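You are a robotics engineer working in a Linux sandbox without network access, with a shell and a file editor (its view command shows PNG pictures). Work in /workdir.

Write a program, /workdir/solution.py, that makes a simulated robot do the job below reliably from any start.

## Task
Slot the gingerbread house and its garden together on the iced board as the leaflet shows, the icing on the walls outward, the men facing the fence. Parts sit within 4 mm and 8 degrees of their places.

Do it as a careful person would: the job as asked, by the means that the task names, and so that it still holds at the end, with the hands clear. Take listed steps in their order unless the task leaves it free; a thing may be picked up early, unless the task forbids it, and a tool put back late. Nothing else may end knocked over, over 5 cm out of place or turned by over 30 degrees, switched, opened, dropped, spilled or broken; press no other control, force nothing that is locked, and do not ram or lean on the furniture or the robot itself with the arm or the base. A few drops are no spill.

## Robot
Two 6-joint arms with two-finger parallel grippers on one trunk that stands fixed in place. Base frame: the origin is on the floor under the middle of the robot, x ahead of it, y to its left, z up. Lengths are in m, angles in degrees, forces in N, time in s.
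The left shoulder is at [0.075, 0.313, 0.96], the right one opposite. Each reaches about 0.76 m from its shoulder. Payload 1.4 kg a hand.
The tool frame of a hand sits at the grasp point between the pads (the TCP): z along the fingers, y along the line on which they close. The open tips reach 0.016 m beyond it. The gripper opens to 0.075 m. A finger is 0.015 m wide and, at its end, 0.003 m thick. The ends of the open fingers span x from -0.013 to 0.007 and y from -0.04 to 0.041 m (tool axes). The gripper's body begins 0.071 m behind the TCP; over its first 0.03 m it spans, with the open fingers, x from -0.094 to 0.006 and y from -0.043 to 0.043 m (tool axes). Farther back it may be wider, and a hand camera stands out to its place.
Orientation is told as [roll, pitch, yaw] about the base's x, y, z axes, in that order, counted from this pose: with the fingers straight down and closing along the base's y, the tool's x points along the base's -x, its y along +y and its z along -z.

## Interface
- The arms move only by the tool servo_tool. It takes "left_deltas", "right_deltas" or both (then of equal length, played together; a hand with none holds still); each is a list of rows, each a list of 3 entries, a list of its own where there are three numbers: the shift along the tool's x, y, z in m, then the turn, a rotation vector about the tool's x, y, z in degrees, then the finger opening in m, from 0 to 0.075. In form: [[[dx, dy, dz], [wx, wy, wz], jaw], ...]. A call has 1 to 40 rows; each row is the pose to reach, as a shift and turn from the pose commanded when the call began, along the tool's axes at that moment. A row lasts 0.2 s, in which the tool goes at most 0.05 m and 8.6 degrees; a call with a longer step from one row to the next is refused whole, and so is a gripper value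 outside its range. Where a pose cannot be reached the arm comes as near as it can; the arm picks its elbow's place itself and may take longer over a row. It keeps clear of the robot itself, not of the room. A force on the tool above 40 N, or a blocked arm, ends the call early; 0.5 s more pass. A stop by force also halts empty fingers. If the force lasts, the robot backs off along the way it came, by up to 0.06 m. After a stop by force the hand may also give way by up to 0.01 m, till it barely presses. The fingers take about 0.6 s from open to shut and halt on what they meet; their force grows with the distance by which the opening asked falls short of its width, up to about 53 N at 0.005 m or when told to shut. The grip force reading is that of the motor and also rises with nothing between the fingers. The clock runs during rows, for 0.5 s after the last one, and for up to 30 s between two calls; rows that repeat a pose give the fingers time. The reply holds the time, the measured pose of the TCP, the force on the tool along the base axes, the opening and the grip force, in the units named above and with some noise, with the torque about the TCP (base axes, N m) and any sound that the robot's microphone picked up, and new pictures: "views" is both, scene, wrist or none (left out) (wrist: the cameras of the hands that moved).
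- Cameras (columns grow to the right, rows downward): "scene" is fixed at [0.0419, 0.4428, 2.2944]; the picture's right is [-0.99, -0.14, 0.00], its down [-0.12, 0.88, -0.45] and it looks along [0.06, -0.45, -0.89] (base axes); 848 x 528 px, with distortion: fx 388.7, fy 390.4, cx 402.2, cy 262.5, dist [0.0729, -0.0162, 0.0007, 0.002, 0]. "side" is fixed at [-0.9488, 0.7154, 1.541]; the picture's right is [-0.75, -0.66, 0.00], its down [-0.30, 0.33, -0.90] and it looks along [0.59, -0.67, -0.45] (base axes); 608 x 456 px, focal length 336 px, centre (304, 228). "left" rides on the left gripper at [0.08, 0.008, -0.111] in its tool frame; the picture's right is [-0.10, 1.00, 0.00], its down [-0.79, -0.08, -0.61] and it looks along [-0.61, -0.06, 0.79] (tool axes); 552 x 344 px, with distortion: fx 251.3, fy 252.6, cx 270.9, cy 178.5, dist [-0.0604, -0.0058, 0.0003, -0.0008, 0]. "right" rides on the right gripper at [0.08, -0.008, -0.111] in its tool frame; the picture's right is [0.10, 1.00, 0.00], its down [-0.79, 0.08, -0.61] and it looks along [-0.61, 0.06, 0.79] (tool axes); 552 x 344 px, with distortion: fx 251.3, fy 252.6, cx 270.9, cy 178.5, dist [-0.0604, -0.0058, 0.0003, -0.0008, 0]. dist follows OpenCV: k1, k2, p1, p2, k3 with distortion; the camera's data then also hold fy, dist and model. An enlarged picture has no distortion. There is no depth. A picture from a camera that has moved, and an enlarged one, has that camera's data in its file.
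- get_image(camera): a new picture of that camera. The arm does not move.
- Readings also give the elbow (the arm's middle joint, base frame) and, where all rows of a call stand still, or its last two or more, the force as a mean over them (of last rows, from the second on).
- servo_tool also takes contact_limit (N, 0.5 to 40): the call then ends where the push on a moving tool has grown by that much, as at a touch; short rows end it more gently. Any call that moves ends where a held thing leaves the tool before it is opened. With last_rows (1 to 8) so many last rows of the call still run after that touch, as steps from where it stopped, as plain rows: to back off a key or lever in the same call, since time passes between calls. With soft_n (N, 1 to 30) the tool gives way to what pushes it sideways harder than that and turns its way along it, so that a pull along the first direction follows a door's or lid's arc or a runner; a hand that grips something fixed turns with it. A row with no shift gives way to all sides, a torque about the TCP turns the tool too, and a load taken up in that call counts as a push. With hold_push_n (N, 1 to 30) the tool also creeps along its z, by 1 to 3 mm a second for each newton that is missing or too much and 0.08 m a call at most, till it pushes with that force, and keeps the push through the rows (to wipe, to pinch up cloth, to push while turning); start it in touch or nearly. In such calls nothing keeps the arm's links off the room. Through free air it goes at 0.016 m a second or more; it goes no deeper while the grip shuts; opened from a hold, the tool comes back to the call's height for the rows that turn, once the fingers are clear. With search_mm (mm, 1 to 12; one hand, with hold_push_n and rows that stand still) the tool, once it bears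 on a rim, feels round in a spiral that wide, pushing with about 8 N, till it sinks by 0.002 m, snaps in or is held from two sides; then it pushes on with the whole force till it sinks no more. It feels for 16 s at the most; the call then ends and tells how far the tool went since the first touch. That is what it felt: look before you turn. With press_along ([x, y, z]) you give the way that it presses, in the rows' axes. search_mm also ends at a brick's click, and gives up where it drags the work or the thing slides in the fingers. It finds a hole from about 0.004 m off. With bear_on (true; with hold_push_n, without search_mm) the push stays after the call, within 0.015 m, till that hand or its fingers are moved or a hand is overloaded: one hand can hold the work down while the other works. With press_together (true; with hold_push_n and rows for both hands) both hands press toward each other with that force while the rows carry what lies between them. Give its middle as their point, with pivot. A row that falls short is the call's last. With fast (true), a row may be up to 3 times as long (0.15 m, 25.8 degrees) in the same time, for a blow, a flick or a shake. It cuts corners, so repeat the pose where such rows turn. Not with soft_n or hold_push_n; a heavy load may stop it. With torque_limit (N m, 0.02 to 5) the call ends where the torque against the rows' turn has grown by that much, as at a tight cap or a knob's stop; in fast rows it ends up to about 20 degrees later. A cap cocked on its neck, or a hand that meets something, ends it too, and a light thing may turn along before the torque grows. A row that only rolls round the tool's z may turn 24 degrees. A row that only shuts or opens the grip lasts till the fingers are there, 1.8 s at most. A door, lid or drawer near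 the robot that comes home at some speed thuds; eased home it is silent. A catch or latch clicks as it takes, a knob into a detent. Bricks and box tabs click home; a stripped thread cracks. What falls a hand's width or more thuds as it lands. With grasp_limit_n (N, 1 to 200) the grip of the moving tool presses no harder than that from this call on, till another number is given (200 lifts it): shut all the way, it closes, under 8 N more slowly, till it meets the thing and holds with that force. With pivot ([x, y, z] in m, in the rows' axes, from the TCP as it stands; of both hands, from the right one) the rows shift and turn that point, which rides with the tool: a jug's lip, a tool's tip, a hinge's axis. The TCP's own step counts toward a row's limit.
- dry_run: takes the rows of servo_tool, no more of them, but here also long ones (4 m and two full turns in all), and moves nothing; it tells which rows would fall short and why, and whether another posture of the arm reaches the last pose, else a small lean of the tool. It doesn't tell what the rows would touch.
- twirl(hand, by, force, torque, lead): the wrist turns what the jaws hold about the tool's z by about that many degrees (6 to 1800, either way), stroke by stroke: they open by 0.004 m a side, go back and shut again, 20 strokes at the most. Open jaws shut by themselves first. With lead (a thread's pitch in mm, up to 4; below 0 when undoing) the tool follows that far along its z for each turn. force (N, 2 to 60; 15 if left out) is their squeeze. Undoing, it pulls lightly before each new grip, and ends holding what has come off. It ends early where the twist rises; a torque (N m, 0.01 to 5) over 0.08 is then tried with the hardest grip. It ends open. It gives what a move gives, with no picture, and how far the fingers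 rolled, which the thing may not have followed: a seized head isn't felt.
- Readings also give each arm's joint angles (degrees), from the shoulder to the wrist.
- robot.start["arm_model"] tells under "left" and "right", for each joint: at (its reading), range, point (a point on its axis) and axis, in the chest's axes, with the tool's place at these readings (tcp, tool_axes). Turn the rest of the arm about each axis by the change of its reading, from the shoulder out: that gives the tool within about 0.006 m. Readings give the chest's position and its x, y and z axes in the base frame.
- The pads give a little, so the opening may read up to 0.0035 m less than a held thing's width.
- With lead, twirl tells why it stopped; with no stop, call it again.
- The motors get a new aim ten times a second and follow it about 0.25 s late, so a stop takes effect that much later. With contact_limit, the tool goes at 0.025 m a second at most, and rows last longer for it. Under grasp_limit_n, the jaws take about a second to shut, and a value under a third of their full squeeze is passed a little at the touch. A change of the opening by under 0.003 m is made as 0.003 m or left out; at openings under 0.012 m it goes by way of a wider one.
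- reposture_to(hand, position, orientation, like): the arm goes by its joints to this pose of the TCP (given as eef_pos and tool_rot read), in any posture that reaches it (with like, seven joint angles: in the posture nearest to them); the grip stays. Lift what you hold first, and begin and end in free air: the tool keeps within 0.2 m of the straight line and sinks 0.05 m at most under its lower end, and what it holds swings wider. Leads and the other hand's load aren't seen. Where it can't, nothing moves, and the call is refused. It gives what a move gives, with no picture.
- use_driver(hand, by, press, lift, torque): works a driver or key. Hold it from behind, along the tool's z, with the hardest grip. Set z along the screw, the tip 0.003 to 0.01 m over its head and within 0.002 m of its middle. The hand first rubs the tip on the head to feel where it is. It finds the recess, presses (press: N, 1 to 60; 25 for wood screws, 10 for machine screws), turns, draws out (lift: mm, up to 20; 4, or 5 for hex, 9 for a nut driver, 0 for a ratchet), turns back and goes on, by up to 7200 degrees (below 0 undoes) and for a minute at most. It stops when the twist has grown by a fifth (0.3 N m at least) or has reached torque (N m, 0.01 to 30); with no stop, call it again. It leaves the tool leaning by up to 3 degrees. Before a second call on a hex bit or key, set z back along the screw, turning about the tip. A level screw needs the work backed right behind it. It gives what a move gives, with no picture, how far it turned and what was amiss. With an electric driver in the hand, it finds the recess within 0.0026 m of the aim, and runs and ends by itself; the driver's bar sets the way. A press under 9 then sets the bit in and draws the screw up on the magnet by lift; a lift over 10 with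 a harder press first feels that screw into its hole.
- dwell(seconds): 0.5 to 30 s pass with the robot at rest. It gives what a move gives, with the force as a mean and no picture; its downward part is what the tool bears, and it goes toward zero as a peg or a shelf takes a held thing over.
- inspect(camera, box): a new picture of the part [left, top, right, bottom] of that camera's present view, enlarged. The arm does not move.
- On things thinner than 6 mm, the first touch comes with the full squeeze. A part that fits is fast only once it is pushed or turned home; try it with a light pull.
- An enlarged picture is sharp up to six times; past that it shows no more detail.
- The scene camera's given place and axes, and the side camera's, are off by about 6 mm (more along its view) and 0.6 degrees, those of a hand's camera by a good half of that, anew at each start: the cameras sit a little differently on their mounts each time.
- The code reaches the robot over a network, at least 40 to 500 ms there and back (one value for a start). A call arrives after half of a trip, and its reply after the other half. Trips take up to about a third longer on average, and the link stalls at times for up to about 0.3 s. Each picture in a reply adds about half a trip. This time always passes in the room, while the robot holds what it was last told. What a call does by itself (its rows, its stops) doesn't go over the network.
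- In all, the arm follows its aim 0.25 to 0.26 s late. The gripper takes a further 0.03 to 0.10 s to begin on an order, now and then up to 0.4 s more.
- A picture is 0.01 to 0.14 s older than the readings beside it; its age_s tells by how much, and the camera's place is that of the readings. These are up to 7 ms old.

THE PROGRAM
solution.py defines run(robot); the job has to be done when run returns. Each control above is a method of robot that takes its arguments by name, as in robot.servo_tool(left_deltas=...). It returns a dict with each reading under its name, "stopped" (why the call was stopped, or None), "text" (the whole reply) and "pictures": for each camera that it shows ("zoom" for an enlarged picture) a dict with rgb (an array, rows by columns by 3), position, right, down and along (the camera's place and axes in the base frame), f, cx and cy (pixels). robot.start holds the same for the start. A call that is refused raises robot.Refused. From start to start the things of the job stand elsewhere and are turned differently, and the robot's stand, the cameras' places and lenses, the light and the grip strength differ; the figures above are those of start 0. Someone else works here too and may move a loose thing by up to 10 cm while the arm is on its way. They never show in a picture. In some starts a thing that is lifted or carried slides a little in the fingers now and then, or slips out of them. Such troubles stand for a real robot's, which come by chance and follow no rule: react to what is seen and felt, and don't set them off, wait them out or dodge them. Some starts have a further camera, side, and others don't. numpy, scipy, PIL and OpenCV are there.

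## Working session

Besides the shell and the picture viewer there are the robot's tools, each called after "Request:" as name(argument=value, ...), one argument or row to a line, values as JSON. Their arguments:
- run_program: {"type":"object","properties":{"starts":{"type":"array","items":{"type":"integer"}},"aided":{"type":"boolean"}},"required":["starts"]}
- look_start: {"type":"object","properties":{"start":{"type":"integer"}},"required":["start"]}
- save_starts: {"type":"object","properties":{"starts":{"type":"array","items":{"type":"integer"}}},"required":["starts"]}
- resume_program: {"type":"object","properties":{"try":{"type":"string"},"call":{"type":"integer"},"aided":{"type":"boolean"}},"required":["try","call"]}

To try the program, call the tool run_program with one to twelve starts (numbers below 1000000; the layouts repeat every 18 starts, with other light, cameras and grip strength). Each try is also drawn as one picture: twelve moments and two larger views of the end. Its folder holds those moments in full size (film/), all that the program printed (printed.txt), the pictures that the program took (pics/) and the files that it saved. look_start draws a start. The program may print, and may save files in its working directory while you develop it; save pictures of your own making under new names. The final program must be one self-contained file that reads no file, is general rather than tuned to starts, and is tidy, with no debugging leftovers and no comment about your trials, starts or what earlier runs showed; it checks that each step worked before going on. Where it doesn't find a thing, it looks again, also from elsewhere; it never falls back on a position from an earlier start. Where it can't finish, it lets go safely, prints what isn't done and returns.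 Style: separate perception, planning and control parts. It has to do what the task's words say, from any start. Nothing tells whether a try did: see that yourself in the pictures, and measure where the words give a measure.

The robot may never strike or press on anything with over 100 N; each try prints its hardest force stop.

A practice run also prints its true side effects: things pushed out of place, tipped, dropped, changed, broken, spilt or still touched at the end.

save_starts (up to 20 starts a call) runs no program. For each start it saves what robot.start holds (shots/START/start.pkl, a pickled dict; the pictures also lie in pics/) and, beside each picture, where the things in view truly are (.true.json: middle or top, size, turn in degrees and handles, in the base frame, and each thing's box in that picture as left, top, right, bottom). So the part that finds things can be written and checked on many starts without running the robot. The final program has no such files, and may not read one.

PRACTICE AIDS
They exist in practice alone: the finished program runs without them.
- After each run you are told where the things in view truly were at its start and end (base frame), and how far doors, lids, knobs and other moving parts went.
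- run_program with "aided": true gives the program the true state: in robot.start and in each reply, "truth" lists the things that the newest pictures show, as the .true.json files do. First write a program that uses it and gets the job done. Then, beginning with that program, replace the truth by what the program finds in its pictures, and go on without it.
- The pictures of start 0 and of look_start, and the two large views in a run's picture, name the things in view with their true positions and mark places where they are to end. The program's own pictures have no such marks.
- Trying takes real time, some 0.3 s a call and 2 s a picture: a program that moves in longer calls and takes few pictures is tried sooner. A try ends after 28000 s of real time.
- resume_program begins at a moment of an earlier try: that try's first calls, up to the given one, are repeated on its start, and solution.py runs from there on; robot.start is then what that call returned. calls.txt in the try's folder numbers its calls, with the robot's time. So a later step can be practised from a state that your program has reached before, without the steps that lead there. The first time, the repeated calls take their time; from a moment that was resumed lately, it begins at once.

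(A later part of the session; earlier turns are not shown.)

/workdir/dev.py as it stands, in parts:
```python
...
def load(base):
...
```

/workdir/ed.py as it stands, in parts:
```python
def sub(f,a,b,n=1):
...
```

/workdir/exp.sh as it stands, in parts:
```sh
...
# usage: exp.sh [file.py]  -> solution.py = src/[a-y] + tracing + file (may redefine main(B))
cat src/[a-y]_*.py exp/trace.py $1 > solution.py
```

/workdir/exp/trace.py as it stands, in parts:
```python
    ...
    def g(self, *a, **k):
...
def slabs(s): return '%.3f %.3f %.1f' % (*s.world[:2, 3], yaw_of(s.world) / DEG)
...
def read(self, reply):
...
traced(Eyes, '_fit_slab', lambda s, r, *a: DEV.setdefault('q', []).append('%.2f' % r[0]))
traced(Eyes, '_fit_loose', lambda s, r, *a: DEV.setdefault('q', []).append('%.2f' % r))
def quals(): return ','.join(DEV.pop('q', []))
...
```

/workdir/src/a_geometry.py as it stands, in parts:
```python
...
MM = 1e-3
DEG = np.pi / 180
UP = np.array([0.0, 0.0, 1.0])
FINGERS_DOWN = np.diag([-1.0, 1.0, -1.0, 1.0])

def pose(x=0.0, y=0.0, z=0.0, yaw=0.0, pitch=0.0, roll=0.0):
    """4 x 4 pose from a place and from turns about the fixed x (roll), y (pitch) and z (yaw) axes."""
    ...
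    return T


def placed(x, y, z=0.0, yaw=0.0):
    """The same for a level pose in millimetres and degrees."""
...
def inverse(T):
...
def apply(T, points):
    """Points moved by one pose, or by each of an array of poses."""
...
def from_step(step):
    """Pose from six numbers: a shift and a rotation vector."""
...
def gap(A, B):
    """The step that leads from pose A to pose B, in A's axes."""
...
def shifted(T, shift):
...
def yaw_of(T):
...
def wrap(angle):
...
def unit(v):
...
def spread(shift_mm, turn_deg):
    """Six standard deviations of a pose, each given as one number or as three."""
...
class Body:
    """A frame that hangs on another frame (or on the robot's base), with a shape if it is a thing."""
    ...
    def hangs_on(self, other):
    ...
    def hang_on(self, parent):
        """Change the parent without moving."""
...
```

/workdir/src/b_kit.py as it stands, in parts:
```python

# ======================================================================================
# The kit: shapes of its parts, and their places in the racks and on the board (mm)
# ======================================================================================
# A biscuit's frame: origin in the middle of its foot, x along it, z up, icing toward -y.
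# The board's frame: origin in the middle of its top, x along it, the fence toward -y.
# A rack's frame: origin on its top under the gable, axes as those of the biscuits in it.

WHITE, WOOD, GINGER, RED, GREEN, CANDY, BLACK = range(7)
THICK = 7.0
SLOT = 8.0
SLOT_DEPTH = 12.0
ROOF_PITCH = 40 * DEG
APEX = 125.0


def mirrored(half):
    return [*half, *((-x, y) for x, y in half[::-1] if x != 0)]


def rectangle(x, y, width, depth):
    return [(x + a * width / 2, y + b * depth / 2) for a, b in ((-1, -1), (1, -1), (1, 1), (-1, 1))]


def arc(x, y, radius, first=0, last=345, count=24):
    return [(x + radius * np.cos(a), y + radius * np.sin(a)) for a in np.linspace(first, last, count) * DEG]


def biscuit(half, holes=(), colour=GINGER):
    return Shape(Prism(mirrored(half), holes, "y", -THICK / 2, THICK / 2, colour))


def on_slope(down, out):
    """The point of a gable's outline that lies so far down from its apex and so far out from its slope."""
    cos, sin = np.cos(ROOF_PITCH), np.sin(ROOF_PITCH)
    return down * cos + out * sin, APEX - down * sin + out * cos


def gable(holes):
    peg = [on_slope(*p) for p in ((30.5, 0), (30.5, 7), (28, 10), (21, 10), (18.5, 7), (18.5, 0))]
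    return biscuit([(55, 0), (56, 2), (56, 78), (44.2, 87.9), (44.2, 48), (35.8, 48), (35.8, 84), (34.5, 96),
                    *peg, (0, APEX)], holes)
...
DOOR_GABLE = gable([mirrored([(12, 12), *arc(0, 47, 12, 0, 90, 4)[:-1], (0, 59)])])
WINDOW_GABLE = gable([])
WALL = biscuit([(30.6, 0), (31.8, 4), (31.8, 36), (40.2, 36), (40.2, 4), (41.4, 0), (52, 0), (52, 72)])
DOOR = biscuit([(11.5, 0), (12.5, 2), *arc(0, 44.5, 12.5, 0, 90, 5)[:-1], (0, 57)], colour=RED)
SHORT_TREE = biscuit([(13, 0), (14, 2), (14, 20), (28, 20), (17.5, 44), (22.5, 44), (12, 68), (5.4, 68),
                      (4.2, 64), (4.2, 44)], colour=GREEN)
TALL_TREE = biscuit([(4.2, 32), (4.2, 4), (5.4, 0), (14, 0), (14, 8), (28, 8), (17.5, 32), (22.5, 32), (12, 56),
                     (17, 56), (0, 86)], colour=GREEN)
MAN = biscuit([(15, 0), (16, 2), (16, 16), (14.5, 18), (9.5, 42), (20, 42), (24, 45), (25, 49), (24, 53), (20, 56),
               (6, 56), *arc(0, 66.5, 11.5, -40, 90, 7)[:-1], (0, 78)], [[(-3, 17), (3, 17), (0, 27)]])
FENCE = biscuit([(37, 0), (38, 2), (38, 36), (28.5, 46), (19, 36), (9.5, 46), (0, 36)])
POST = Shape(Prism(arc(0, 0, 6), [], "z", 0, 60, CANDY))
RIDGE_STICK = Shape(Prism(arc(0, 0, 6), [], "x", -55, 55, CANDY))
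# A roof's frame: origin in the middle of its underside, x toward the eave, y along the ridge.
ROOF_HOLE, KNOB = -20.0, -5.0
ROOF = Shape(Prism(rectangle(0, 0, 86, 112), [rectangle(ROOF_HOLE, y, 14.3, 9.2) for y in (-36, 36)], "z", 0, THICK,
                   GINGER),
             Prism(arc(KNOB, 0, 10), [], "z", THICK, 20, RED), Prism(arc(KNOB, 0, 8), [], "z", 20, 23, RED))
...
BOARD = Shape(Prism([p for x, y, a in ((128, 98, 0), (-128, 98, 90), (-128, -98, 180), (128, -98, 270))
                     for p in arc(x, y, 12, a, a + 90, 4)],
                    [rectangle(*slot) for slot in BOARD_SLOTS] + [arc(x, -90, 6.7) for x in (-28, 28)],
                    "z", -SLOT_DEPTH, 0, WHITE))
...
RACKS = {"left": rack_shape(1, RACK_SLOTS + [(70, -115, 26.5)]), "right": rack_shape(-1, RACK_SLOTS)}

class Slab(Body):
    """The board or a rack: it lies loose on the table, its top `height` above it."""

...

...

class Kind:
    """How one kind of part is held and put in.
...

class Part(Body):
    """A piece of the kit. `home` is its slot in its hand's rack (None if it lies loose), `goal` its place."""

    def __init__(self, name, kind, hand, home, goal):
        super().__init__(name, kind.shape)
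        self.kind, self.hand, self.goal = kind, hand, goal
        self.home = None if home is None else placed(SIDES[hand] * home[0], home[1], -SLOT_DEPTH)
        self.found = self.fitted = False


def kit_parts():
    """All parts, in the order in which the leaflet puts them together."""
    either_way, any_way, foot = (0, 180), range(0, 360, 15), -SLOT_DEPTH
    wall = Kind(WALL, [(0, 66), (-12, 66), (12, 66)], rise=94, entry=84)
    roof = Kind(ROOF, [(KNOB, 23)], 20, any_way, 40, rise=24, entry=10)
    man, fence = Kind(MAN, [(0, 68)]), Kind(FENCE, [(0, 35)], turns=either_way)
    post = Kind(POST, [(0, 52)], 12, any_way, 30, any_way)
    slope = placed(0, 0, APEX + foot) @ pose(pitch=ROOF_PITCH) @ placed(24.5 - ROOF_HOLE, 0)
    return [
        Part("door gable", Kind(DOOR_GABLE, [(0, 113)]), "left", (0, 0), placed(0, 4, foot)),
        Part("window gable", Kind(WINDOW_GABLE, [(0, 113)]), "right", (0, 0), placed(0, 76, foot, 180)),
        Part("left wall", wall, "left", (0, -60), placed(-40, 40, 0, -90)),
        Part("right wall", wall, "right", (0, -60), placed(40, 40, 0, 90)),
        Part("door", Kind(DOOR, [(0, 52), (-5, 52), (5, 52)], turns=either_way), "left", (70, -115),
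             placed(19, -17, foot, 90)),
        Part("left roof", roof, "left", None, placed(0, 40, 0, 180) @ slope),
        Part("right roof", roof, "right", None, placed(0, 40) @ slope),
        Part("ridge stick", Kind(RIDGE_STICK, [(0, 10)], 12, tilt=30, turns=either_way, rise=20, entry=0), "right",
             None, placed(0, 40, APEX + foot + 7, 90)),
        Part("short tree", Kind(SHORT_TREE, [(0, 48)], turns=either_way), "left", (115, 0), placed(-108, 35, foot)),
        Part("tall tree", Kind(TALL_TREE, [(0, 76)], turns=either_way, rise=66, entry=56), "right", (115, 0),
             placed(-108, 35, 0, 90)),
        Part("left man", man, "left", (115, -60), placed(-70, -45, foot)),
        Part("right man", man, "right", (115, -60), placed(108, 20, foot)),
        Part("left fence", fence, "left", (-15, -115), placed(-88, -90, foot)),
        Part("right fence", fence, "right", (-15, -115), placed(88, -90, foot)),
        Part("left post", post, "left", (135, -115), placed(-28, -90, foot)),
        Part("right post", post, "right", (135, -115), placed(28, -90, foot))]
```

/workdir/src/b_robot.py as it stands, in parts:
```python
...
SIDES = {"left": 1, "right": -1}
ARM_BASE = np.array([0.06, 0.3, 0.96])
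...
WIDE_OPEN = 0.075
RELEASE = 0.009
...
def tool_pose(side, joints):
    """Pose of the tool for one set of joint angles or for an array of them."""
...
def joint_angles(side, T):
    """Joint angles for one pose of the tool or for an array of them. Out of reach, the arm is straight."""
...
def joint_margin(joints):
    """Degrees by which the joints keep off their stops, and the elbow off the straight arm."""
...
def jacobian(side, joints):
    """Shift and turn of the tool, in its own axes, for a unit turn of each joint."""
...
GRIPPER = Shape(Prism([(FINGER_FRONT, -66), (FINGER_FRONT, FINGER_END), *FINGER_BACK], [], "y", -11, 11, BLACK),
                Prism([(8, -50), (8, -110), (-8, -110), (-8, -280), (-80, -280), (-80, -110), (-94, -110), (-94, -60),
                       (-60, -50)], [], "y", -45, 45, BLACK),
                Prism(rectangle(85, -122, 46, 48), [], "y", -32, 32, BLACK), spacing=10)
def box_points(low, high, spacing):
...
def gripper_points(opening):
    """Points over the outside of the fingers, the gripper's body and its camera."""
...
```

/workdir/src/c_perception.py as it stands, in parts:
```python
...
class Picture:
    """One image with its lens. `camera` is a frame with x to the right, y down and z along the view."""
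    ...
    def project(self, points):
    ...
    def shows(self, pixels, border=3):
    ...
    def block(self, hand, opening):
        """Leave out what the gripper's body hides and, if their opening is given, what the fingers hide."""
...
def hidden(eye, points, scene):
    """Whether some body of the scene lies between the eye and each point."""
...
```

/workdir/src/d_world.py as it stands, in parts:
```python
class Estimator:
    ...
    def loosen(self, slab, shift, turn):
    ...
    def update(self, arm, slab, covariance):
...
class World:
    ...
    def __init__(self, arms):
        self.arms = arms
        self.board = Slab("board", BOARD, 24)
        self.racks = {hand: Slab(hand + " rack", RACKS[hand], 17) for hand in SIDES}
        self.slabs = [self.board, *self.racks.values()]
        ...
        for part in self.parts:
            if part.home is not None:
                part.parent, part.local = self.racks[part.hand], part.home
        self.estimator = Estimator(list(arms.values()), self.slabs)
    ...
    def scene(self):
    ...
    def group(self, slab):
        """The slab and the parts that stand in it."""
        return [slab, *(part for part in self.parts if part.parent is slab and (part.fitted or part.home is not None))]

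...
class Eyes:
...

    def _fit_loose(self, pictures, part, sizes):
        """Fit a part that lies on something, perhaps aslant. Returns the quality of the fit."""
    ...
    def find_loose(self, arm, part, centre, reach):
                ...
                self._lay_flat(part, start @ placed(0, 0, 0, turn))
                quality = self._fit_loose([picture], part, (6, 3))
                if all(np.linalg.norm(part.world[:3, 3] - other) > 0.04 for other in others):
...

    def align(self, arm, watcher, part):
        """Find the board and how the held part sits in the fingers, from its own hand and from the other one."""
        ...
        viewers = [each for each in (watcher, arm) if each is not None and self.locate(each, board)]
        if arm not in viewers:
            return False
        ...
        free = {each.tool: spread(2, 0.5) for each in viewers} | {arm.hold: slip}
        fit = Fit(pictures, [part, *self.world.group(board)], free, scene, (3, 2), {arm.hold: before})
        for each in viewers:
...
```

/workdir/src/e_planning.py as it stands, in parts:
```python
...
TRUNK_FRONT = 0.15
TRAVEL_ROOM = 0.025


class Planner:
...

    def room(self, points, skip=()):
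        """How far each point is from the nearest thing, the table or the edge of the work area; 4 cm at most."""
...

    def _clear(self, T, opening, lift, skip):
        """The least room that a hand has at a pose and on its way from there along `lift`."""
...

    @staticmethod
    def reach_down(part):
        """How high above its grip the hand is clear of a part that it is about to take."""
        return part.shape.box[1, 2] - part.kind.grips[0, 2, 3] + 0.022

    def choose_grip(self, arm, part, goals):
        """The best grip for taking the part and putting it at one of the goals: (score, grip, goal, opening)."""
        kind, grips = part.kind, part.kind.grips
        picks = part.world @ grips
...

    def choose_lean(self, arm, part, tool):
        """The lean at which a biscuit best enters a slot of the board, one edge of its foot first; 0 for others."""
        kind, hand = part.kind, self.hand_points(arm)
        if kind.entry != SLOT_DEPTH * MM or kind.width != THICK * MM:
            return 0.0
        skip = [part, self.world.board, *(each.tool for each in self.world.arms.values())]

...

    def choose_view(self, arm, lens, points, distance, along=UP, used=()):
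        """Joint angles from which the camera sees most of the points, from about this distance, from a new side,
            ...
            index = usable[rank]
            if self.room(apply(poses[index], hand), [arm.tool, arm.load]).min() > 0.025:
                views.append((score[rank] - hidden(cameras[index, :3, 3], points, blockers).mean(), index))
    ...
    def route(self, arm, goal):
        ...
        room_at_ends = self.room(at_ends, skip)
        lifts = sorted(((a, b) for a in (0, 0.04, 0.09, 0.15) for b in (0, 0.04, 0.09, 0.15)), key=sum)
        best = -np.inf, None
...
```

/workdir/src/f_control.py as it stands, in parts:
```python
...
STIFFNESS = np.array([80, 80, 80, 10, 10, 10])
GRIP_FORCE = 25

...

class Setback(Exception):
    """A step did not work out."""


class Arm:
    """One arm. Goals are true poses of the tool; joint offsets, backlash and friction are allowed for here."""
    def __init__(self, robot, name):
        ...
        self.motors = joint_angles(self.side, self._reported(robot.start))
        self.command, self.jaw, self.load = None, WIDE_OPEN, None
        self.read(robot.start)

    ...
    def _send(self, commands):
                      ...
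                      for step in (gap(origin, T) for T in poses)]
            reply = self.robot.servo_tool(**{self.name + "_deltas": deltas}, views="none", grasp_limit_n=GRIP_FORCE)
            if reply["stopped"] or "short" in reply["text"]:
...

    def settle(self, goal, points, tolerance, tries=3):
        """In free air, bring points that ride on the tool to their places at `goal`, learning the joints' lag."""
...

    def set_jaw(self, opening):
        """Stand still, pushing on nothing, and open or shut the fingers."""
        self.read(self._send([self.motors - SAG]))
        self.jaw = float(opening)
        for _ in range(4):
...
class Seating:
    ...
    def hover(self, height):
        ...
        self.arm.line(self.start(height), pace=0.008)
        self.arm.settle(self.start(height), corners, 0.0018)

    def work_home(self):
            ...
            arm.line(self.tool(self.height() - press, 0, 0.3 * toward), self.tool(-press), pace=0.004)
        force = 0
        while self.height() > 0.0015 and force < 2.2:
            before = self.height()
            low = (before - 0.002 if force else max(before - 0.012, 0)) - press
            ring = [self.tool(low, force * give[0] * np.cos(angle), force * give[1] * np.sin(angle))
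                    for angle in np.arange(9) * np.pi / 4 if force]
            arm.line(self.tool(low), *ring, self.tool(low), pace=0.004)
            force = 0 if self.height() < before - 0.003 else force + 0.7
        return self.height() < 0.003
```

View /workdir/v/a.png

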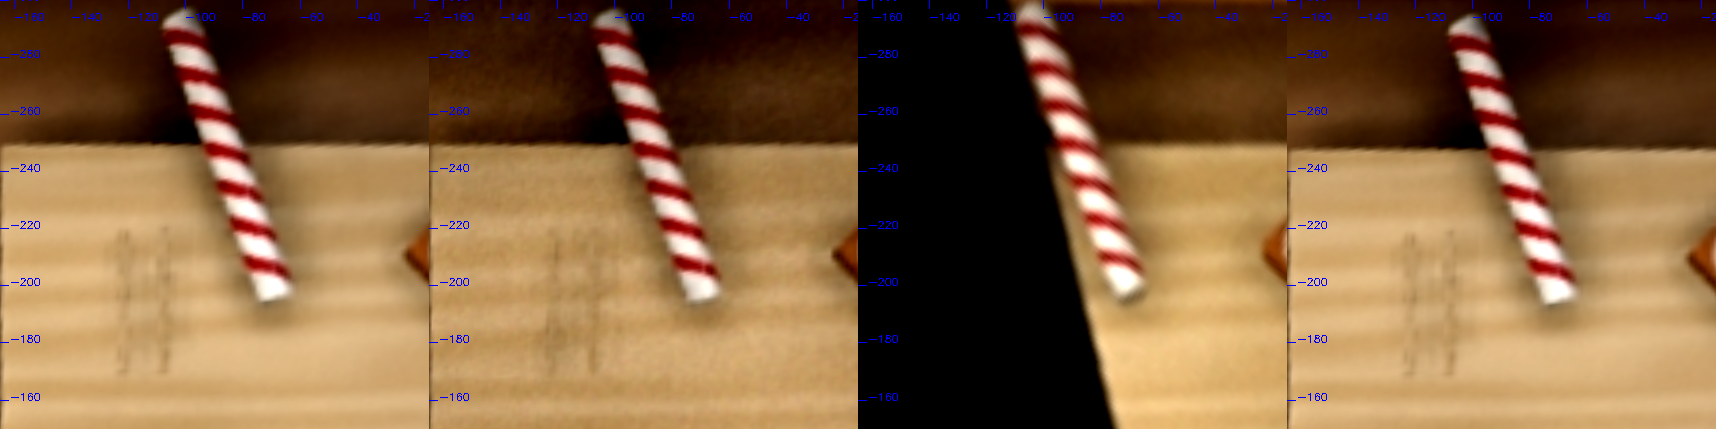

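```bash
cd /workdir
python - <<'E'
from ed import *
sub('a_geometry.py','''def pose(x=0.0''','''class Setback(Exception):
    """A step did not work out."""


def pose(x=0.0''')
between('f_control.py','class Setback','class Arm','')
sub('b_kit.py','"x", -55, 55, CANDY','"x", -50, 50, CANDY')
between('b_kit.py','class Slab','class Kind','''# Where the fingers can pinch a slab to slide it: x, y, the width between them, and how high their tips are.
BOARD_HANDLES = [(0, 40, 64, -9), (-40, 40, 64, -9), (40, 40, 64, -9), (-70, -67.5, 37, -9), (-70, -102, 16, -9),
                 (70, -102, 16, -9)]
RACK_HANDLES = [(5, -115, THICK, 8), (30, -30, 52, -9), (5, -87.5, 47, -9)]


class Slab(Body):
    """The board or a rack: it lies loose on the table, its top `height` above it."""

    def __init__(self, name, shape, height, handles):
        super().__init__(name, shape)
        self.height, self.handles = height * MM, np.array(handles) * MM
        self.found = False

    def covers(self, point):
        local = apply(inverse(self.world), point)[:2]
        return bool(((local > self.shape.box[0, :2]) & (local < self.shape.box[1, :2])).all())


''')
between('b_kit.py','class Part',None,'''class Part(Body):
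    """A piece of the kit. `home` is its place in its hand's rack, `goal` its place on the board."""

    def __init__(self, name, kind, hand, home, goal):
        super().__init__(name, kind.shape)
        self.kind, self.hand, self.goal = kind, hand, goal
        self.lies = self.shape in (ROOF, RIDGE_STICK)
        self.home = placed(SIDES[hand] * home[0], *home[1:])
        self.found = self.fitted = False
        self.slotted = not self.lies


def kit_parts():
    """All parts, in the order in which the leaflet puts them together."""
    either_way, any_way, foot = (0, 180), range(0, 360, 15), -SLOT_DEPTH
    wall = Kind(WALL, [(0, 66), (-12, 66), (12, 66)], rise=94, entry=84)
    door = Kind(DOOR, [(0, 52), (-5, 52), (5, 52)], turns=either_way)
    roof = Kind(ROOF, [(KNOB, 23)], 20, any_way, 40, rise=24, entry=10)
    stick = Kind(RIDGE_STICK, [(0, 10)], 12, tilt=30, turns=either_way, rise=20, entry=4)
    short_tree = Kind(SHORT_TREE, [(0, 48)], turns=either_way)
    tall_tree = Kind(TALL_TREE, [(0, 76)], turns=either_way, rise=66, entry=56)
    man, fence = Kind(MAN, [(0, 68)]), Kind(FENCE, [(0, 35)], turns=either_way)
    post = Kind(POST, [(0, 52)], 12, any_way, 30, any_way)
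    slope = placed(0, 0, APEX + foot) @ pose(pitch=ROOF_PITCH) @ placed(24.5 - ROOF_HOLE, 0)
    return [
        Part("door gable", Kind(DOOR_GABLE, [(0, 113)]), "left", (0, 0, foot), placed(0, 4, foot)),
        Part("window gable", Kind(WINDOW_GABLE, [(0, 113)]), "right", (0, 0, foot), placed(0, 76, foot, 180)),
        Part("left wall", wall, "left", (0, -60, foot), placed(-40, 40, 0, -90)),
        Part("right wall", wall, "right", (0, -60, foot), placed(40, 40, 0, 90)),
        Part("door", door, "left", (70, -115, foot), placed(19, -17, foot, 90)),
        Part("left roof", roof, "left", (0, -190, 0, 0), placed(0, 40, 0, 180) @ slope),
        Part("right roof", roof, "right", (0, -190, 0, 0), placed(0, 40) @ slope),
        Part("ridge stick", stick, "right", (115, -195, 6, 90), placed(0, 40, APEX + foot + 7, 90)),
        Part("short tree", short_tree, "left", (115, 0, foot), placed(-108, 35, foot)),
        Part("tall tree", tall_tree, "right", (115, 0, foot), placed(-108, 35, 0, 90)),
        Part("left man", man, "left", (115, -60, foot), placed(-70, -45, foot)),
        Part("right man", man, "right", (115, -60, foot), placed(108, 20, foot)),
        Part("left fence", fence, "left", (-15, -115, foot), placed(-88, -90, foot)),
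        Part("right fence", fence, "right", (-15, -115, foot), placed(88, -90, foot)),
        Part("left post", post, "left", (135, -115, foot), placed(-28, -90, foot)),
        Part("right post", post, "right", (135, -115, foot), placed(28, -90, foot))]
''')
# world
sub('d_world.py','Slab("board", BOARD, 24)','Slab("board", BOARD, 24, BOARD_HANDLES)')
sub('d_world.py','''{hand: Slab(hand + " rack", RACKS[hand], 17) for hand in SIDES}''','''{hand: Slab(hand + " rack", RACKS[hand], 17, np.multiply(RACK_HANDLES, [side, 1, 1, 1]))
                      for hand, side in SIDES.items()}''')
sub('d_world.py','''            if part.home is not None:
                part.parent''','''            if part.slotted:
                part.parent''')
sub('d_world.py','part.parent is slab and (part.fitted or part.home is not None))]','part.parent is slab and part.slotted)]')
sub('d_world.py','def _fit_loose','def fit_loose'); sub('d_world.py','self._fit_loose','self.fit_loose'); sub('exp/trace.py',"'_fit_loose'","'fit_loose'")
between('d_world.py','    def align(self','        if arm not in viewers','''    def align(self, arm, watcher, part, slab):
        """Find a slab and how the held part sits in the fingers, from its own hand and from the other one."""
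        viewers = [each for each in (watcher, arm) if each is not None and self.locate(each, slab)]
''')
sub('d_world.py','self.world.group(board)], free','self.world.group(slab)], free')
# planning
between('e_planning.py','    def room(self','    def _clear','''    def room(self, points, skip=(), more=()):
        """How far each point is from the nearest thing, the table or the edge of the work area; 4 cm at most."""
        world, flat = self.world, points.reshape(-1, 3)
        height = flat[:, 2] - world.table
        room = np.min([height - world.unseen, flat[:, 0] - TRUNK_FRONT, world.back + height / 4 - flat[:, 0]], axis=0)
        room = room.clip(max=0.04)
        for body in [*world.scene(), *more]:
            if body not in skip:
                local, (low, high) = apply(inverse(body.world), flat), body.shape.box
                outside, berth = np.maximum(low - local, local - high), HAND_BERTH * (body.shape is GRIPPER)
                near = np.flatnonzero((outside < room[:, None] + berth).all(1))
                if len(near):
                    distance = outside[near].max(1) if isinstance(body, Slab) else body.shape.distance(local[near])
                    room[near] = np.minimum(room[near], distance - berth)
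        return room.reshape(points.shape[:-1])

''')
sub('e_planning.py','TRAVEL_ROOM = 0.025\n','TRAVEL_ROOM = 0.025\nHAND_BERTH = 0.04\n')
sub('e_planning.py','along=UP, used=()):','along=UP, used=(), avoid=()):')
sub('e_planning.py','[arm.tool, arm.load]).min() > 0.025:','[arm.tool, arm.load], avoid).min() > TRAVEL_ROOM:')
sub('e_planning.py','def choose_lean(self, arm, part, tool):','def choose_lean(self, arm, part, slab, tool):')
sub('e_planning.py','''best enters a slot of the board, one edge of its foot first; 0 for others."""
        kind, hand = part.kind, self.hand_points(arm)
        if kind.entry != SLOT_DEPTH * MM or kind.width != THICK * MM:
            return 0.0
        skip = [part, self.world.board,''','''best enters a slot of the slab, one edge of its foot first; 0 for others."""
        kind, hand = part.kind, self.hand_points(arm)
        if kind.entry != SLOT_DEPTH * MM or kind.width != THICK * MM:
            return 0.0
        skip = [part, slab,''')
between('e_planning.py','        lifts = sorted','    @staticmethod\n    def _rows','''        detours = [(0, 0), (0.04, 0), (0.09, 0), (0.03, 0.07), (0.15, 0), (0.08, 0.1)]
        best = -np.inf, None, False
        for pair in sorted(((a, b) for a in detours for b in detours), key=np.sum):
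            up, back = np.array(pair).T[..., None]
            over = arm.within_range(joint_angles(arm.side, shifted(poses, up * UP - back * poses[:, :3, 2])))
            path = self._rows(arm, [ends[0], *over, ends[1]])
            along = apply(tool_pose(arm.side, np.vstack([path, (path[1:] + path[:-1]) / 2])), points)
            room = self.room(along, skip)
            wanted = (room_at_ends[:, None] + 0.3 * np.linalg.norm(along - at_ends[:, None], axis=-1)).min(0)
            slack = (room - np.minimum(wanted, TRAVEL_ROOM)).min()
            if slack > best[0]:
                best = slack, path, room.min() > min(room_at_ends.min(), 0.004) - 0.002
            if slack > -0.002:
                break
        if not best[2]:
            raise Setback("there is no clear way")
        return best[1]

''')
sub('e_planning.py','    def choose_view(','''    def working_place(self, slab):
        """The way to a place at which the arms reach all of a slab, or None if they do so where it lies."""
        x, y, z = slab.world[:3, 3]
        yaw = yaw_of(slab.world)
        if slab is not self.world.board:
            return None if x < RACK_REACH else [pose(RACK_REACH - 0.025, y, z, yaw)]
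        if BOARD_REACH[0] - 0.03 < x < BOARD_REACH[1] + 0.02 and abs(wrap(yaw - BOARD_YAW)) < 7 * DEG:
            return None
        middles = np.linspace(*(rack.world[:3, 3] for rack in self.world.racks.values()), 200)
        middles[:, 0], middles[:, 2] = np.clip(x, *BOARD_REACH), z
        free = np.min([rack.shape.distance(apply(inverse(rack.world), middles))
                       for rack in self.world.racks.values()], axis=0)
        return [pose(*middles[free.argmax()], turn) for turn in (yaw, BOARD_YAW)]

    @staticmethod
    def stages(slab, way):
        """Poses of a slab, a short step apart, from where it lies through the poses of a way."""
        poses = [slab.world]
        for goal in way:
            start = poses[-1]
            shift, turn = goal[:3, 3] - start[:3, 3], wrap(yaw_of(goal) - yaw_of(start))
            count = 1 + int(max(np.linalg.norm(shift) / 0.015, abs(turn) / (8 * DEG)))
            poses += [pose(*(start[:3, 3] + shift * k / count), yaw_of(start) + turn * k / count)
                      for k in range(1, count + 1)]
        return np.array(poses)

    def in_the_way(self, slab, stages):
        """The loose things that sliding a slab would push, drag or set rolling."""
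        things = []
        for part in self.world.parts:
            if part.found and not part.slotted and not self.at_home(part):
                rides = part.shape is ROOF and part.parent is slab and part.world[2, 2] > np.cos(4 * DEG)
                local = apply(np.linalg.inv(stages), apply(part.world, part.shape.sparse))[..., :2]
                outside = np.maximum(slab.shape.box[0, :2] - local, local - slab.shape.box[1, :2]).max(-1)
                if outside.min() < 0.015 and not rides:
                    things.append(part)
        return things

    def at_home(self, part):
        home = self.world.racks[part.hand].world @ part.home @ part.kind.turns
        return min(np.abs(gap(T, part.world) / spread(8, 10)).max() for T in home) < 1

    def choose_handle(self, slab, stages):
        """An arm, its grip on a slab, the width and opening for it, and how many of the stages it can reach."""
        options = []
        for x, y, width, tips in slab.handles:
            opening = width + (0.005 if tips < 0 else 0.02)
            if tips > 0 and self.room(apply(slab.world, np.array([[x, y, tips]])), [slab])[0] > 0:
                continue
            for heading in (0, np.pi):
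                for lean in np.arange(-45, 46, 7.5) * DEG:
                    grip = pose(x, y, 0, heading) @ pose(pitch=lean) @ FINGERS_DOWN
                    grip[2, 3] = tips - apply(grip, gripper_points(opening))[:, 2].min()
                    for arm in self.world.arms.values():
                        poses = stages @ grip
                        margins = np.minimum(*(arm.margin(arm.solve(shifted(poses, UP * up))) for up in (0, 0.05)))
                        count = int(np.cumprod(margins > 6).sum())
                        if count > min(3, len(stages) - 1):
                            off_centre = np.linalg.norm([x, y] - slab.shape.box[:, :2].mean(0))
                            score = (100 * count / len(stages) + min(margins[:count].min(), 20) - 0.15 * abs(lean) / DEG
                                     - 60 * off_centre + 100 * width)
                            options.append((score, arm, grip, width, opening, count))
        for _, arm, grip, width, opening, count in sorted(options, key=lambda option: -option[0]):
            riders = [body for body in self.world.scene() if body.hangs_on(slab)]
            if self._clear(stages[0] @ grip, opening, UP * 0.05, [slab]) > 0.002 and all(
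                    self._clear(T @ grip, opening, UP * 0.05, riders) > 0.004 for T in stages[:count:3]):
                return arm, grip, width, opening, count
        raise Setback(f"no hand gets a hold on the {slab.name}")

    def choose_view(''')
sub('e_planning.py','HAND_BERTH = 0.04\n','''HAND_BERTH = 0.04
# The arms reach every slot of a rack up to this x, and of the board between these x and turned to this yaw.
RACK_REACH, BOARD_REACH, BOARD_YAW = 0.525, (0.35, 0.385), -77 * DEG
''')
# control
sub('f_control.py','''        self.command, self.jaw, self.load = None, WIDE_OPEN, None
''','''        self.command, self.jaw, self.squeeze = None, WIDE_OPEN, GRIP_FORCE
        self.load = self.way_out = None
''')
sub('f_control.py','grasp_limit_n=GRIP_FORCE','grasp_limit_n=self.squeeze')
sub('f_control.py','GRIP_FORCE = 25','GRIP_FORCE, SLAB_GRIP_FORCE = 25, 50')
between('f_control.py','    def settle','    def set_jaw','''    def settle(self, goal, points, tolerance, tries=2):
        """In free air, bring points that ride on the tool to their places at `goal`, learning the joints' lag."""
        for _ in range(tries):
            if np.linalg.norm(apply(goal, points) - apply(self.tool.world, points), axis=1).max() < tolerance:
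                break
            way = self.line(goal)
            short = np.clip(self.solve(goal) - self.joints, -0.4 * DEG, 0.4 * DEG)
            self.lag = np.clip(self.lag + 0.25 * short * (way == [[-1], [1]]), -0.4 * DEG, 0.4 * DEG)

    def drag(self, poses):
        """Take something that slides on the table through poses of the tool, pulling harder where it trails."""
        pull, limit = np.zeros(3), np.array([18, 18, 2.5])
        for number, T in enumerate([*poses, *[poses[-1]] * 5]):
            goal = self.solve(T)
            slopes = (np.kron(np.eye(2), T[:3, :3]) @ jacobian(self.side, goal))[[0, 1, 5]]
            self.follow(np.linspace(self.joints, goal, 5)[1:] + pull @ slopes / STIFFNESS)
            behind = slopes @ (goal - self.joints)
            if (np.abs(behind) > [0.06, 0.06, 30 * DEG]).any():
                raise Setback("it does not slide")
            if number >= len(poses) - 1 and (np.abs(behind) < [0.005, 0.005, 2 * DEG]).all():
                break
            pull = np.clip(pull + 0.9 * np.linalg.solve(slopes / STIFFNESS @ slopes.T, behind), -limit, limit)

''')
sub('f_control.py','''    def set_jaw(self, opening):
        """Stand still, pushing on nothing, and open or shut the fingers."""
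        self.read(self._send([self.motors - SAG]))
        self.jaw = float(opening)''','''    def set_jaw(self, opening, squeeze=GRIP_FORCE):
        """Stand still, pushing on nothing, and open or shut the fingers."""
        self.read(self._send([self.motors - SAG]))
        self.jaw, self.squeeze = float(min(opening, WIDE_OPEN)), squeeze''')
sub('f_control.py','''    def set_jaw(''','''    def pinch(self, width, squeeze=GRIP_FORCE):
        self.set_jaw(0, squeeze)
        if not self.grips(width):
            raise Setback(f"the fingers shut to {self.opening / MM:.0f} mm instead of {width / MM:.0f}")

    def grips(self, width):
        return -0.0045 < self.opening - width < 0.002

    def back_out(self):
        """Leave a tight place by the way that was kept for it."""
        if self.way_out is not None:
            way_out, self.way_out = self.way_out, None
            self.line(shifted(self.tool.world, way_out), pace=0.007)

    def set_jaw(''')
sub('f_control.py','corners, 0.0018)','corners, 0.003)')
between('f_control.py','''        force = 0
        while''',None,'''        force = 0
        while self.height() > (0.005 if force else 0.0015) and force < 2.2:
            before = self.height()
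            low = (before - 0.002 if force else max(before - 0.012, 0)) - press
            ring = [self.tool(low, force * give[0] * np.cos(angle), force * give[1] * np.sin(angle))
                    for angle in np.arange(9) * np.pi / 4 if force]
            arm.line(self.tool(low), *ring, self.tool(low), pace=0.004)
            force = 0 if self.height() < before - 0.003 else force + 0.7
        return self.height() <= 0.005
''')
open('src/g_job.py','w').write('''

# ======================================================================================
# The job
# ======================================================================================

class Builder:
    def __init__(self, robot):
        self.arms = {name: Arm(robot, name) for name in SIDES}
        self.world = World(self.arms)
        self.eyes, self.planner = Eyes(robot, self.world), Planner(self.world)
        self.parked, self.lay_at = set(), {}

    # ---- moving about ----

    def other(self, arm):
        return next(each for each in self.arms.values() if each is not arm)

    def move(self, arm, joints):
        self.parked.discard(arm)
        arm.back_out()
        arm.follow(self.planner.route(arm, arm.within_range(joints)))

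    def park(self, arm):
        if arm not in self.parked:
            self.move(arm, arm.solve(pose(0.3, 0.42 * arm.side, ARM_BASE[2]) @ FINGERS_DOWN))
            self.parked.add(arm)

    def travel(self, arm, joints):
        """Take an arm to joint angles, once the other arm is out of its way."""
        self.park(self.other(arm))
        self.move(arm, joints)

    def recover(self):
        """After a setback: note what has left the fingers, open them if they hold no part, and back out."""
        for arm in self.arms.values():
            if arm.load is not None and arm.opening < arm.load.kind.width - 0.0045:
                arm.load.hang_on(None)
                arm.load.found, arm.load = False, None
            if arm.load is None and arm.jaw == 0:
                arm.set_jaw(arm.opening + 0.006)
            arm.back_out()

    def persist(self, what, step, tries):
        """Do a step, and after a setback do it again. Returns whether it has worked."""
        for number in range(tries + 1):
            try:
                if number:
                    self.recover()
                if number < tries:
                    step()
                    return True
            except Setback as setback:
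                print(f"{what}: {setback}")
        return False

    # ---- finding things ----

    def look_for(self, arm, points, distance, found, tries=4):
        """Look at points from one side after another, till `found()` is true of the picture."""
        used = []
        for _ in range(tries):
            self.park(self.other(arm))
            self.move(arm, self.planner.choose_view(arm, self.eyes.latest[arm], points, distance, used=used))
            used.append(arm.camera.world[:3, 3])
            self.eyes.picture(arm)
            if found():
                return True
        return False

    def find_slab(self, arm, slab, reach=0.135, turn=36 * DEG):
        eyes, points = self.eyes, apply(slab.world, slab.shape.sparse)
        if not self.look_for(arm, points, 0.36, lambda: (slab.found and eyes.track(arm, slab))
                             or eyes.find(arm, slab, reach, turn)):
            raise Setback(f"the {slab.name} is nowhere to be seen")

    def find_loose(self, part):
        """Find a roof or the ridge stick, on or about its rack or in front of the board."""
        arm, world, eyes = self.arms[part.hand], self.world, self.eyes
        rack = world.racks[part.hand]
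        front = apply(rack.world, np.array([45 * arm.side, -170, 0]) * MM)
        between = np.mean([apply(each.world, np.array([0, -190, 0]) * MM) for each in world.racks.values()], axis=0)
        for centre, slab in ((front, rack), (between, world.board)):
            def found():
                eyes.track(arm, slab)
                return eyes.find_loose(arm, part, centre, 0.19)
            if self.look_for(arm, centre + box_points((-0.12, -0.15, 0), (0.12, 0.15, 0), 0.04), 0.34, found, 2):
                return
        raise Setback(f"the {part.name} is nowhere to be seen")

    def survey(self):
        world, eyes, board = self.world, self.eyes, self.world.board
        board.local = pose(0.43, 0, world.table + board.height)
        for arm in self.arms.values():
            eyes.calibrate(arm)
            if eyes.find(arm, board, *((0.06, 12 * DEG) if board.found else (0.18, np.pi))):
                eyes.balance_on_board(arm)
        for hand, arm in self.arms.items():
            self.find_slab(arm, board, 0.18, np.pi)
            eyes.balance_on_board(arm)
            rack = world.racks[hand]
            rack.local = pose(0.53, 0.35 * arm.side, world.table + rack.height, -90 * DEG)
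            self.find_slab(arm, rack, 0.15)
            for part in world.parts:
                if part.hand == hand and part.lies:
                    if not eyes.find_loose(arm, part, apply(rack.world, np.array([45 * arm.side, -170, 0]) * MM), 0.19):
                        self.find_loose(part)
        world.unseen = 0
        world.back = 0.075 + max(apply(slab.world, slab.shape.sparse)[:, 0].max() for slab in world.slabs)

    def approach(self, arm, slab, target, above):
        """Go to a height over the pose `target()` and look at the slab. Returns if that pose is still the same."""
        before = target()
        self.travel(arm, arm.solve(shifted(before, UP * (above + 0.02))))
        if slab is not None and not self.eyes.locate(arm, slab):
            self.find_slab(arm, slab)
            self.travel(arm, arm.solve(shifted(target(), UP * (above + 0.02))))
        return np.abs(gap(before, target()) / spread(25, 8)).max() < 1

    @staticmethod
    def reach_in(arm, target, above, play):
        """Come down on a pose from straight above, with the finger tips within `play` of their way."""
        tips = np.array([[0, 0, 0.01]])
        arm.line(shifted(target, UP * above))
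        arm.settle(shifted(target, UP * above), tips, play)
        arm.way_out = UP * above
        arm.line(target, pace=0.007)
        arm.settle(target, tips, 0.0018)
        if arm.tool.world[2, 3] > target[2, 3] + 0.004:
            raise Setback("the fingers have met something")

    # ---- sliding the board and the racks ----

    def slide(self, slab, way):
        """Pinch a slab and slide it along a way, or as far along it as one grip reaches."""
        for part in self.planner.in_the_way(slab, self.planner.stages(slab, way)):
            self.persist(part.name, lambda: self.stow(part), 2)
        arm, grip, width, arm.jaw, count = self.planner.choose_handle(slab, self.planner.stages(slab, way))
        opening = arm.jaw
        if not self.approach(arm, slab, lambda: slab.world @ grip, 0.035):
            raise Setback(f"the {slab.name} has been moved")
        self.reach_in(arm, slab.world @ grip, 0.035, (opening - width) / 3)
        arm.pinch(width, SLAB_GRIP_FORCE if width > THICK * MM else GRIP_FORCE)
        grip = inverse(slab.world) @ arm.tool.world
        try:
            arm.drag(self.planner.stages(slab, way)[1:count] @ grip)
        finally:
            now = arm.tool.world @ inverse(grip)
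            slab.local = pose(*now[:2, 3], slab.world[2, 3], yaw_of(now))
            self.world.estimator.loosen(slab, 0.01, 4 * DEG)
        arm.set_jaw(opening)
        arm.way_out = UP * 0.055
        arm.back_out()
        if not self.eyes.locate(arm, slab):
            self.find_slab(arm, slab)

    def arrange(self, slab):
        """Slide a slab to where the arms reach all of it."""
        self.lay_at.setdefault(slab, slab.world)
        for _ in range(3):
            way = self.planner.working_place(slab)
            if way is not None:
                self.slide(slab, way)

    def restore(self, rack):
        """Slide a rack back to where it lay."""
        for _ in range(3):
            if np.abs(gap(self.lay_at[rack], rack.world) / spread(20, 12)).max() > 1:
                self.slide(rack, [self.lay_at[rack]])

    # ---- one part ----

    def pick(self, arm, part, slab, place):
        """Take a part from where it is, with a grip that suits a place on a slab. Returns that place as it suits."""
        eyes, kind = self.eyes, part.kind
        if not part.found:
            self.find_loose(part)
        choice = self.planner.choose_grip(arm, part, slab.world @ place @ kind.turns)
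        if choice is None:
            raise Setback("no grip reaches it")
        _, grip, goal, arm.jaw = choice
        goal, above = inverse(slab.world) @ goal, self.planner.reach_down(part)
        if not self.approach(arm, part.parent, lambda: part.world @ grip, above):
            raise Setback("it has been moved")
        if part.slotted:
            quality = eyes.refit(arm, part, spread(np.array([0.7, 0.5, 0.5]), np.array([1.5, 0.5, 0.7])), False)
        else:
            eyes.fit_loose([eyes.latest[arm] if part.parent else eyes.picture(arm)], part, (9, 6, 3))
            quality = eyes.refit(arm, part, spread(np.array([6, 6, 3]), np.array([3, 3, 6])))
        if quality < 0.4:
            part.found = part.slotted
            raise Setback("it is not where it was")
        target = part.world @ grip
        self.reach_in(arm, target, above, (arm.jaw - kind.width) / 4)
        arm.pinch(kind.width)
        off = gap(target, arm.tool.world) * [1, 0, 1, 0, 1, 0]
        arm.load, arm.hold.local, part.slotted, part.fitted = part, np.eye(4), False, False
        part.parent, part.local = arm.hold, inverse(grip @ from_step(off))
        arm.way_out = UP * max(0.045, kind.rise * (part.parent is self.world.board))
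        arm.back_out()
        return goal

    def watch(self, arm, part, seating):
        """Bring the other hand's camera to where it sees the held part from the side. Returns that arm."""
        watcher, slab = self.other(arm), seating.slab.world
        under = np.r_[part.world[:2, 3], slab[2, 3] + MM] + box_points((-0.06, -0.06, 0), (0.06, 0.06, 0), 0.03)
        points = np.vstack([apply(part.world, part.shape.sparse[::3]), under])
        try:
            watcher.jaw = WIDE_OPEN
            self.move(watcher, self.planner.choose_view(
                watcher, self.eyes.latest[watcher], points, 0.3, arm.tool.world[:3, 1],
                avoid=[Body("hand", GRIPPER, seating.tool(0))]))
        except Setback:
            return None
        return watcher

    def insert(self, arm, part, slab, goal):
        """Bring a held part to a place on a slab, and work it home. Returns the arm that has the best view of it."""
        kind, seating = part.kind, Seating(arm, part, slab, goal)
        seating.lean = self.planner.choose_lean(arm, part, slab, seating.tool)
        self.travel(arm, arm.solve(seating.start(kind.rise + 0.008)))
        watcher = self.watch(arm, part, seating)
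        for _ in range(4):
            if not self.eyes.align(arm, watcher, part, slab):
                raise Setback(f"it is not to be seen over the {slab.name}")
            if np.linalg.norm(gap(arm.tool.world, seating.start(kind.rise))[:3]) > 0.035:
                raise Setback(f"the {slab.name} has been moved")
            arm.way_out = (slab.world @ goal)[:3, 2] * kind.rise
            seating.hover(kind.entry + 0.007)
            if seating.work_home():
                return watcher or arm
            arm.line(seating.start(kind.rise), pace=0.005)
        raise Setback("it does not go in")

    def let_go(self, arm, part, slab):
        arm.set_jaw(part.kind.width + RELEASE)
        part.hang_on(slab)
        arm.load, arm.way_out = None, part.world[:3, 2] * (self.planner.reach_down(part) + 0.015)
        arm.back_out()

    def check(self, arm, part, slab, goal):
        """Whether a picture shows the part in a place on a slab."""
        part.local = goal
        if not self.eyes.locate(arm, slab):
            return False
        quality = self.eyes.refit(arm, part, spread(1.5, 2), False)
        off = gap(goal, part.local)
        return quality > 0.5 and np.linalg.norm(off[:3]) < 0.0035 and np.linalg.norm(off[3:]) < 7 * DEG

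    def carry(self, part, slab, place):
        """Take a part, unless it is in the hand already, and put it in a place on a slab."""
        arm = self.arms[part.hand]
        if arm.load is part:
            goal = self.planner.nearest_goal(arm, part, slab, place)
        else:
            goal = self.pick(arm, part, slab, place)
        viewer = self.insert(arm, part, slab, goal)
        self.let_go(arm, part, slab)
        if not self.check(viewer, part, slab, goal):
            raise Setback("it does not sit in its place")
        part.fitted = slab is self.world.board
        part.slotted = part.fitted or not part.lies

    def stow(self, part):
        self.carry(part, self.world.racks[part.hand], part.home)

    # ---- the whole ----

    def build(self):
        world = self.world
        self.survey()
        for slab in world.slabs[::-1]:
            self.persist(slab.name, lambda: self.arrange(slab), 3)
        for part in world.parts:
            if not self.persist(part.name, lambda: self.carry(part, world.board, part.goal), 4):
                break
        for rack in world.racks.values():
            self.persist(rack.name, lambda: self.restore(rack), 3)
        for arm in self.arms.values():
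            self.park(arm)


def run(robot):
    Builder(robot).build()
''')
sub('e_planning.py','    def choose_lean(','''    @staticmethod
    def nearest_goal(arm, part, slab, place):
        """Of the ways in which a held part may sit in a place on a slab, the one that the arm reaches best."""
        goals = place @ part.kind.turns
        tools = slab.world @ goals @ inverse(arm.hold.local @ part.local)
        return goals[np.argmax(np.minimum(arm.margin(arm.solve(tools)), 16) - 10 * tools[:, 2, 2])]

    def choose_lean(''')
E
cat > exp/sim.py <<'E'
"offline planning harness: perfect perception, exact motion"
import sys,os; sys.path.insert(0,'/workdir'); os.chdir('/workdir')
from lib import *
import time
np.set_printoptions(precision=1,suppress=True,linewidth=200)
def layout(n):
    T={}
    for f in glob.glob(f'shots/{n}/pics/*.true.json'):
        d=json.load(open(f)); d=d if isinstance(d,list) else d.get('things',d)
        for t in d: T[(t['name'],tuple(t['centre']))]=t
    return lambda nm:[t for (k,_),t in sorted(T.items(),key=lambda kv:-kv[0][1][1]) if k==nm]
V=int(os.environ.get('V',0)); S={}
def note(k,v,f=min): S['cur'][k]=f(S['cur'].get(k,v),v)
def follow(self,path):
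    P=S['B'].planner; pts=P.hand_points(self); T=tool_pose(self.side,np.array(path))
    skip=[self.tool,self.load]+([] if S['travel'] else S['B'].world.slabs+[p for p in S['B'].world.parts if p is S.get('part') or self.load is not None])
    r=P.room(apply(T,pts),skip).min()*1e3
    if S['travel']: note('room',r)
    note('marg',joint_margin(np.array(path)-self.offsets).min()); S['rows']+=len(path)+3
    self.motors=path[-1]-self.offsets; self.opening=self.jaw if self.jaw else self.opening; self.reckon(); return np.zeros(6)
Arm.follow=follow
def set_jaw(self,o,s=0): self.jaw=min(o,WIDE_OPEN); self.opening=self.jaw
Arm.set_jaw=set_jaw
def pinch(self,w,s=0): self.jaw=0; self.opening=w
Arm.pinch=pinch
_line=Arm.line
def line(self,*g,**k):
    r=_line(self,*g,**k); note('miss',np.linalg.norm(gap(g[-1],self.tool.world)[:3])*1e3,max); return r
Arm.line=line
def work_home(self): self.arm.line(self.tool(0)); return True
Seating.work_home=work_home
_move=Builder.move
def move(self,arm,j):
    arm.back_out(); S['travel']=True
    try: _move(self,arm,j)
    finally: S['travel']=False
Builder.move=move
for nm in('locate','align','track','picture'): setattr(Eyes,nm,lambda *a,**k:True)
Eyes.refit=Eyes.fit_loose=lambda *a,**k:1.0
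_cg=Planner.choose_grip
def cg(self,arm,part,goals):
    r=_cg(self,arm,part,goals); S['part']=part
    if r: S['cur']['score']=r[0]; S['cur']['lean']=np.arcsin(r[1][2,0])/DEG; S['cur']['open']=r[3]/MM
    return r
Planner.choose_grip=cg
_ch=Planner.choose_handle
def ch(self,slab,st):
    r=_ch(self,slab,st); S['cur'].setdefault('h',[]).append('%s(%.0f,%.0f)t%.0f %d/%d'%(r[0].name[0],*r[1][:2,3]*1e3,np.arcsin(r[1][2,0])/DEG,r[4],len(st))); return r
Planner.choose_handle=ch
_w=Builder.watch
def watch(self,arm,part,seating):
    w=_w(self,arm,part,seating)
    if w is None: S['cur']['NOWATCH']=1; return w
    eye=w.camera.world[:3,3]; pts=apply(part.world,part.shape.sparse); lens=self.eyes.latest[w]
    S['cur']['face']=abs(unit(pts.mean(0)-eye)@arm.tool.world[:3,1])*100
    sc=[b for b in self.world.scene() if b is not part and b is not w.tool]
    S['cur']['vis']=(lens.shows(lens.project(pts))&~hidden(eye,pts,sc)).mean()*100
    return w
Builder.watch=watch
_p=Builder.persist
def persist(self,what,step,tries):
    old=S['cur']; S['cur']=c={}; t=time.process_time(); r=_p(self,what,step,1); S['cur']=old
    bad=not r or c.get('room',9)<3 or c.get('marg',9)<5 or c.get('miss',0)>2 or 'NOWATCH' in c or c.get('vis',99)<40 or c.get('score',9)<3
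    if c and(V or bad or 'h' in c): print('  %-13s'%what,'' if r else 'FAILED',' '.join('%s %s'%(k,v if k=='h' else '%.0f'%v) for k,v in c.items()),'%.0fs'%(time.process_time()-t))
    return True if isinstance(what,str) else r
Builder.persist=persist
STICKS={2:(.22,.0,60),3:(.27,-.05,100),5:(.28,-.05,80),7:(.29,-.05,120),8:(.37,0,90),16:(.28,.05,70),17:(.34,-.05,100)}
def setup(n,seed):
    class R: start=pickle.load(open(f'shots/{n}/start.pkl','rb'))
    B=S['B']=Builder(R()); W=B.world; g=layout(n); rnd=np.random.default_rng(seed*100+n); S.update(cur={},travel=False,rows=0)
    def survey():
        for arm in B.arms.values():
            arm.offsets=rnd.normal(0,2.5*DEG,6)*(seed>0); arm.reckon(); p=B.eyes.latest[arm]=Picture(R.start['pictures'][arm.name],arm.camera); p.block(arm.tool,0.075)
        for slab,nm in zip(W.slabs,('iced cake board','door gable','window gable')):
            t=g(nm)[0]; slab.local=pose(*t['centre'][:2],W.table+slab.height,t['yaw']*DEG)
            for b in W.group(slab): b.found=True
        for p,t in zip(W.parts[5:7],g('gingerbread roof')):
            p.local=pose(*t['centre'][:2],t['centre'][2]-.0115,t['yaw']*DEG,t['tilt']*DEG); p.found=True; p.hang_on(W.support(p.world[:3,3]))
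        p=W.parts[7]; p.found=True
        if n in STICKS: p.local=pose(*STICKS[n][:2],W.table+.006,STICKS[n][2]*DEG)
        else: p.parent=W.racks['right']; p.local=p.home if n not in(4,6,12) else placed(-60,-87,6,10)
        W.unseen=0; W.back=0.075+max(apply(s.world,s.shape.sparse)[:,0].max() for s in W.slabs)
    B.survey=survey; return B
if __name__=='__main__':
    seed=int(sys.argv[2]) if len(sys.argv)>2 else 0
    for n in (range(18) if sys.argv[1]=='all' else map(int,sys.argv[1].split(','))):
        print('layout',n,flush=True); B=setup(n,seed); B.build()
E
V=1 python exp/sim.py 14
```

```text
layout 14
  door gable     score 14 lean -10 open 31 room 18 marg 3 miss 0 face 37 vis 90 2s
  window gable   score 11 lean -20 open 31 room 18 marg 3 miss 0 face 34 vis 87 2s
  left wall      score 12 lean -20 open 31 room 9 marg 14 miss 0 face 93 vis 95 1s
  right wall     score 12 lean -20 open 31 room 9 marg 16 miss 0 face 91 vis 95 1s
door: there is no clear way
  door          FAILED score 1 lean -40 open 31 room 28 marg 17 miss 0 4s
  left roof      score 14 lean 0 open 44 room 0 marg 3 miss 0 face 66 vis 66 5s
  right roof     score 14 lean 0 open 44 room 9 marg 3 miss 0 face 70 vis 60 3s
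ridge stick: no grip reaches it
  short tree     score 14 lean -15 open 31 room 4 marg 9 miss 0 face 45 vis 16 3s
tall tree: no grip reaches it
  left man       score 14 lean -10 open 31 room -0 marg 17 miss 0 face 31 vis 56 4s
  right man      score 15 lean 0 open 31 room 8 marg 3 miss 0 NOWATCH 1 5s
  left fence     score 15 lean 0 open 31 room 1 marg 5 miss 0 NOWATCH 1 4s
  right fence    score 15 lean 0 open 31 room 4 marg 7 miss 0 face 10 vis 0 3s
  left post      score 15 lean 0 open 36 room 10 marg 7 miss 0 face 92 vis 51 2s
  right post     score 15 lean 0 open 36 room 6 marg 7 miss 0 face 73 vis 64 3s/workdir/src/e_planning.py:57: RuntimeWarning: invalid value encountered in arccos
  lean = np.arccos(-grips[:, 2, 2]) / DEG
```

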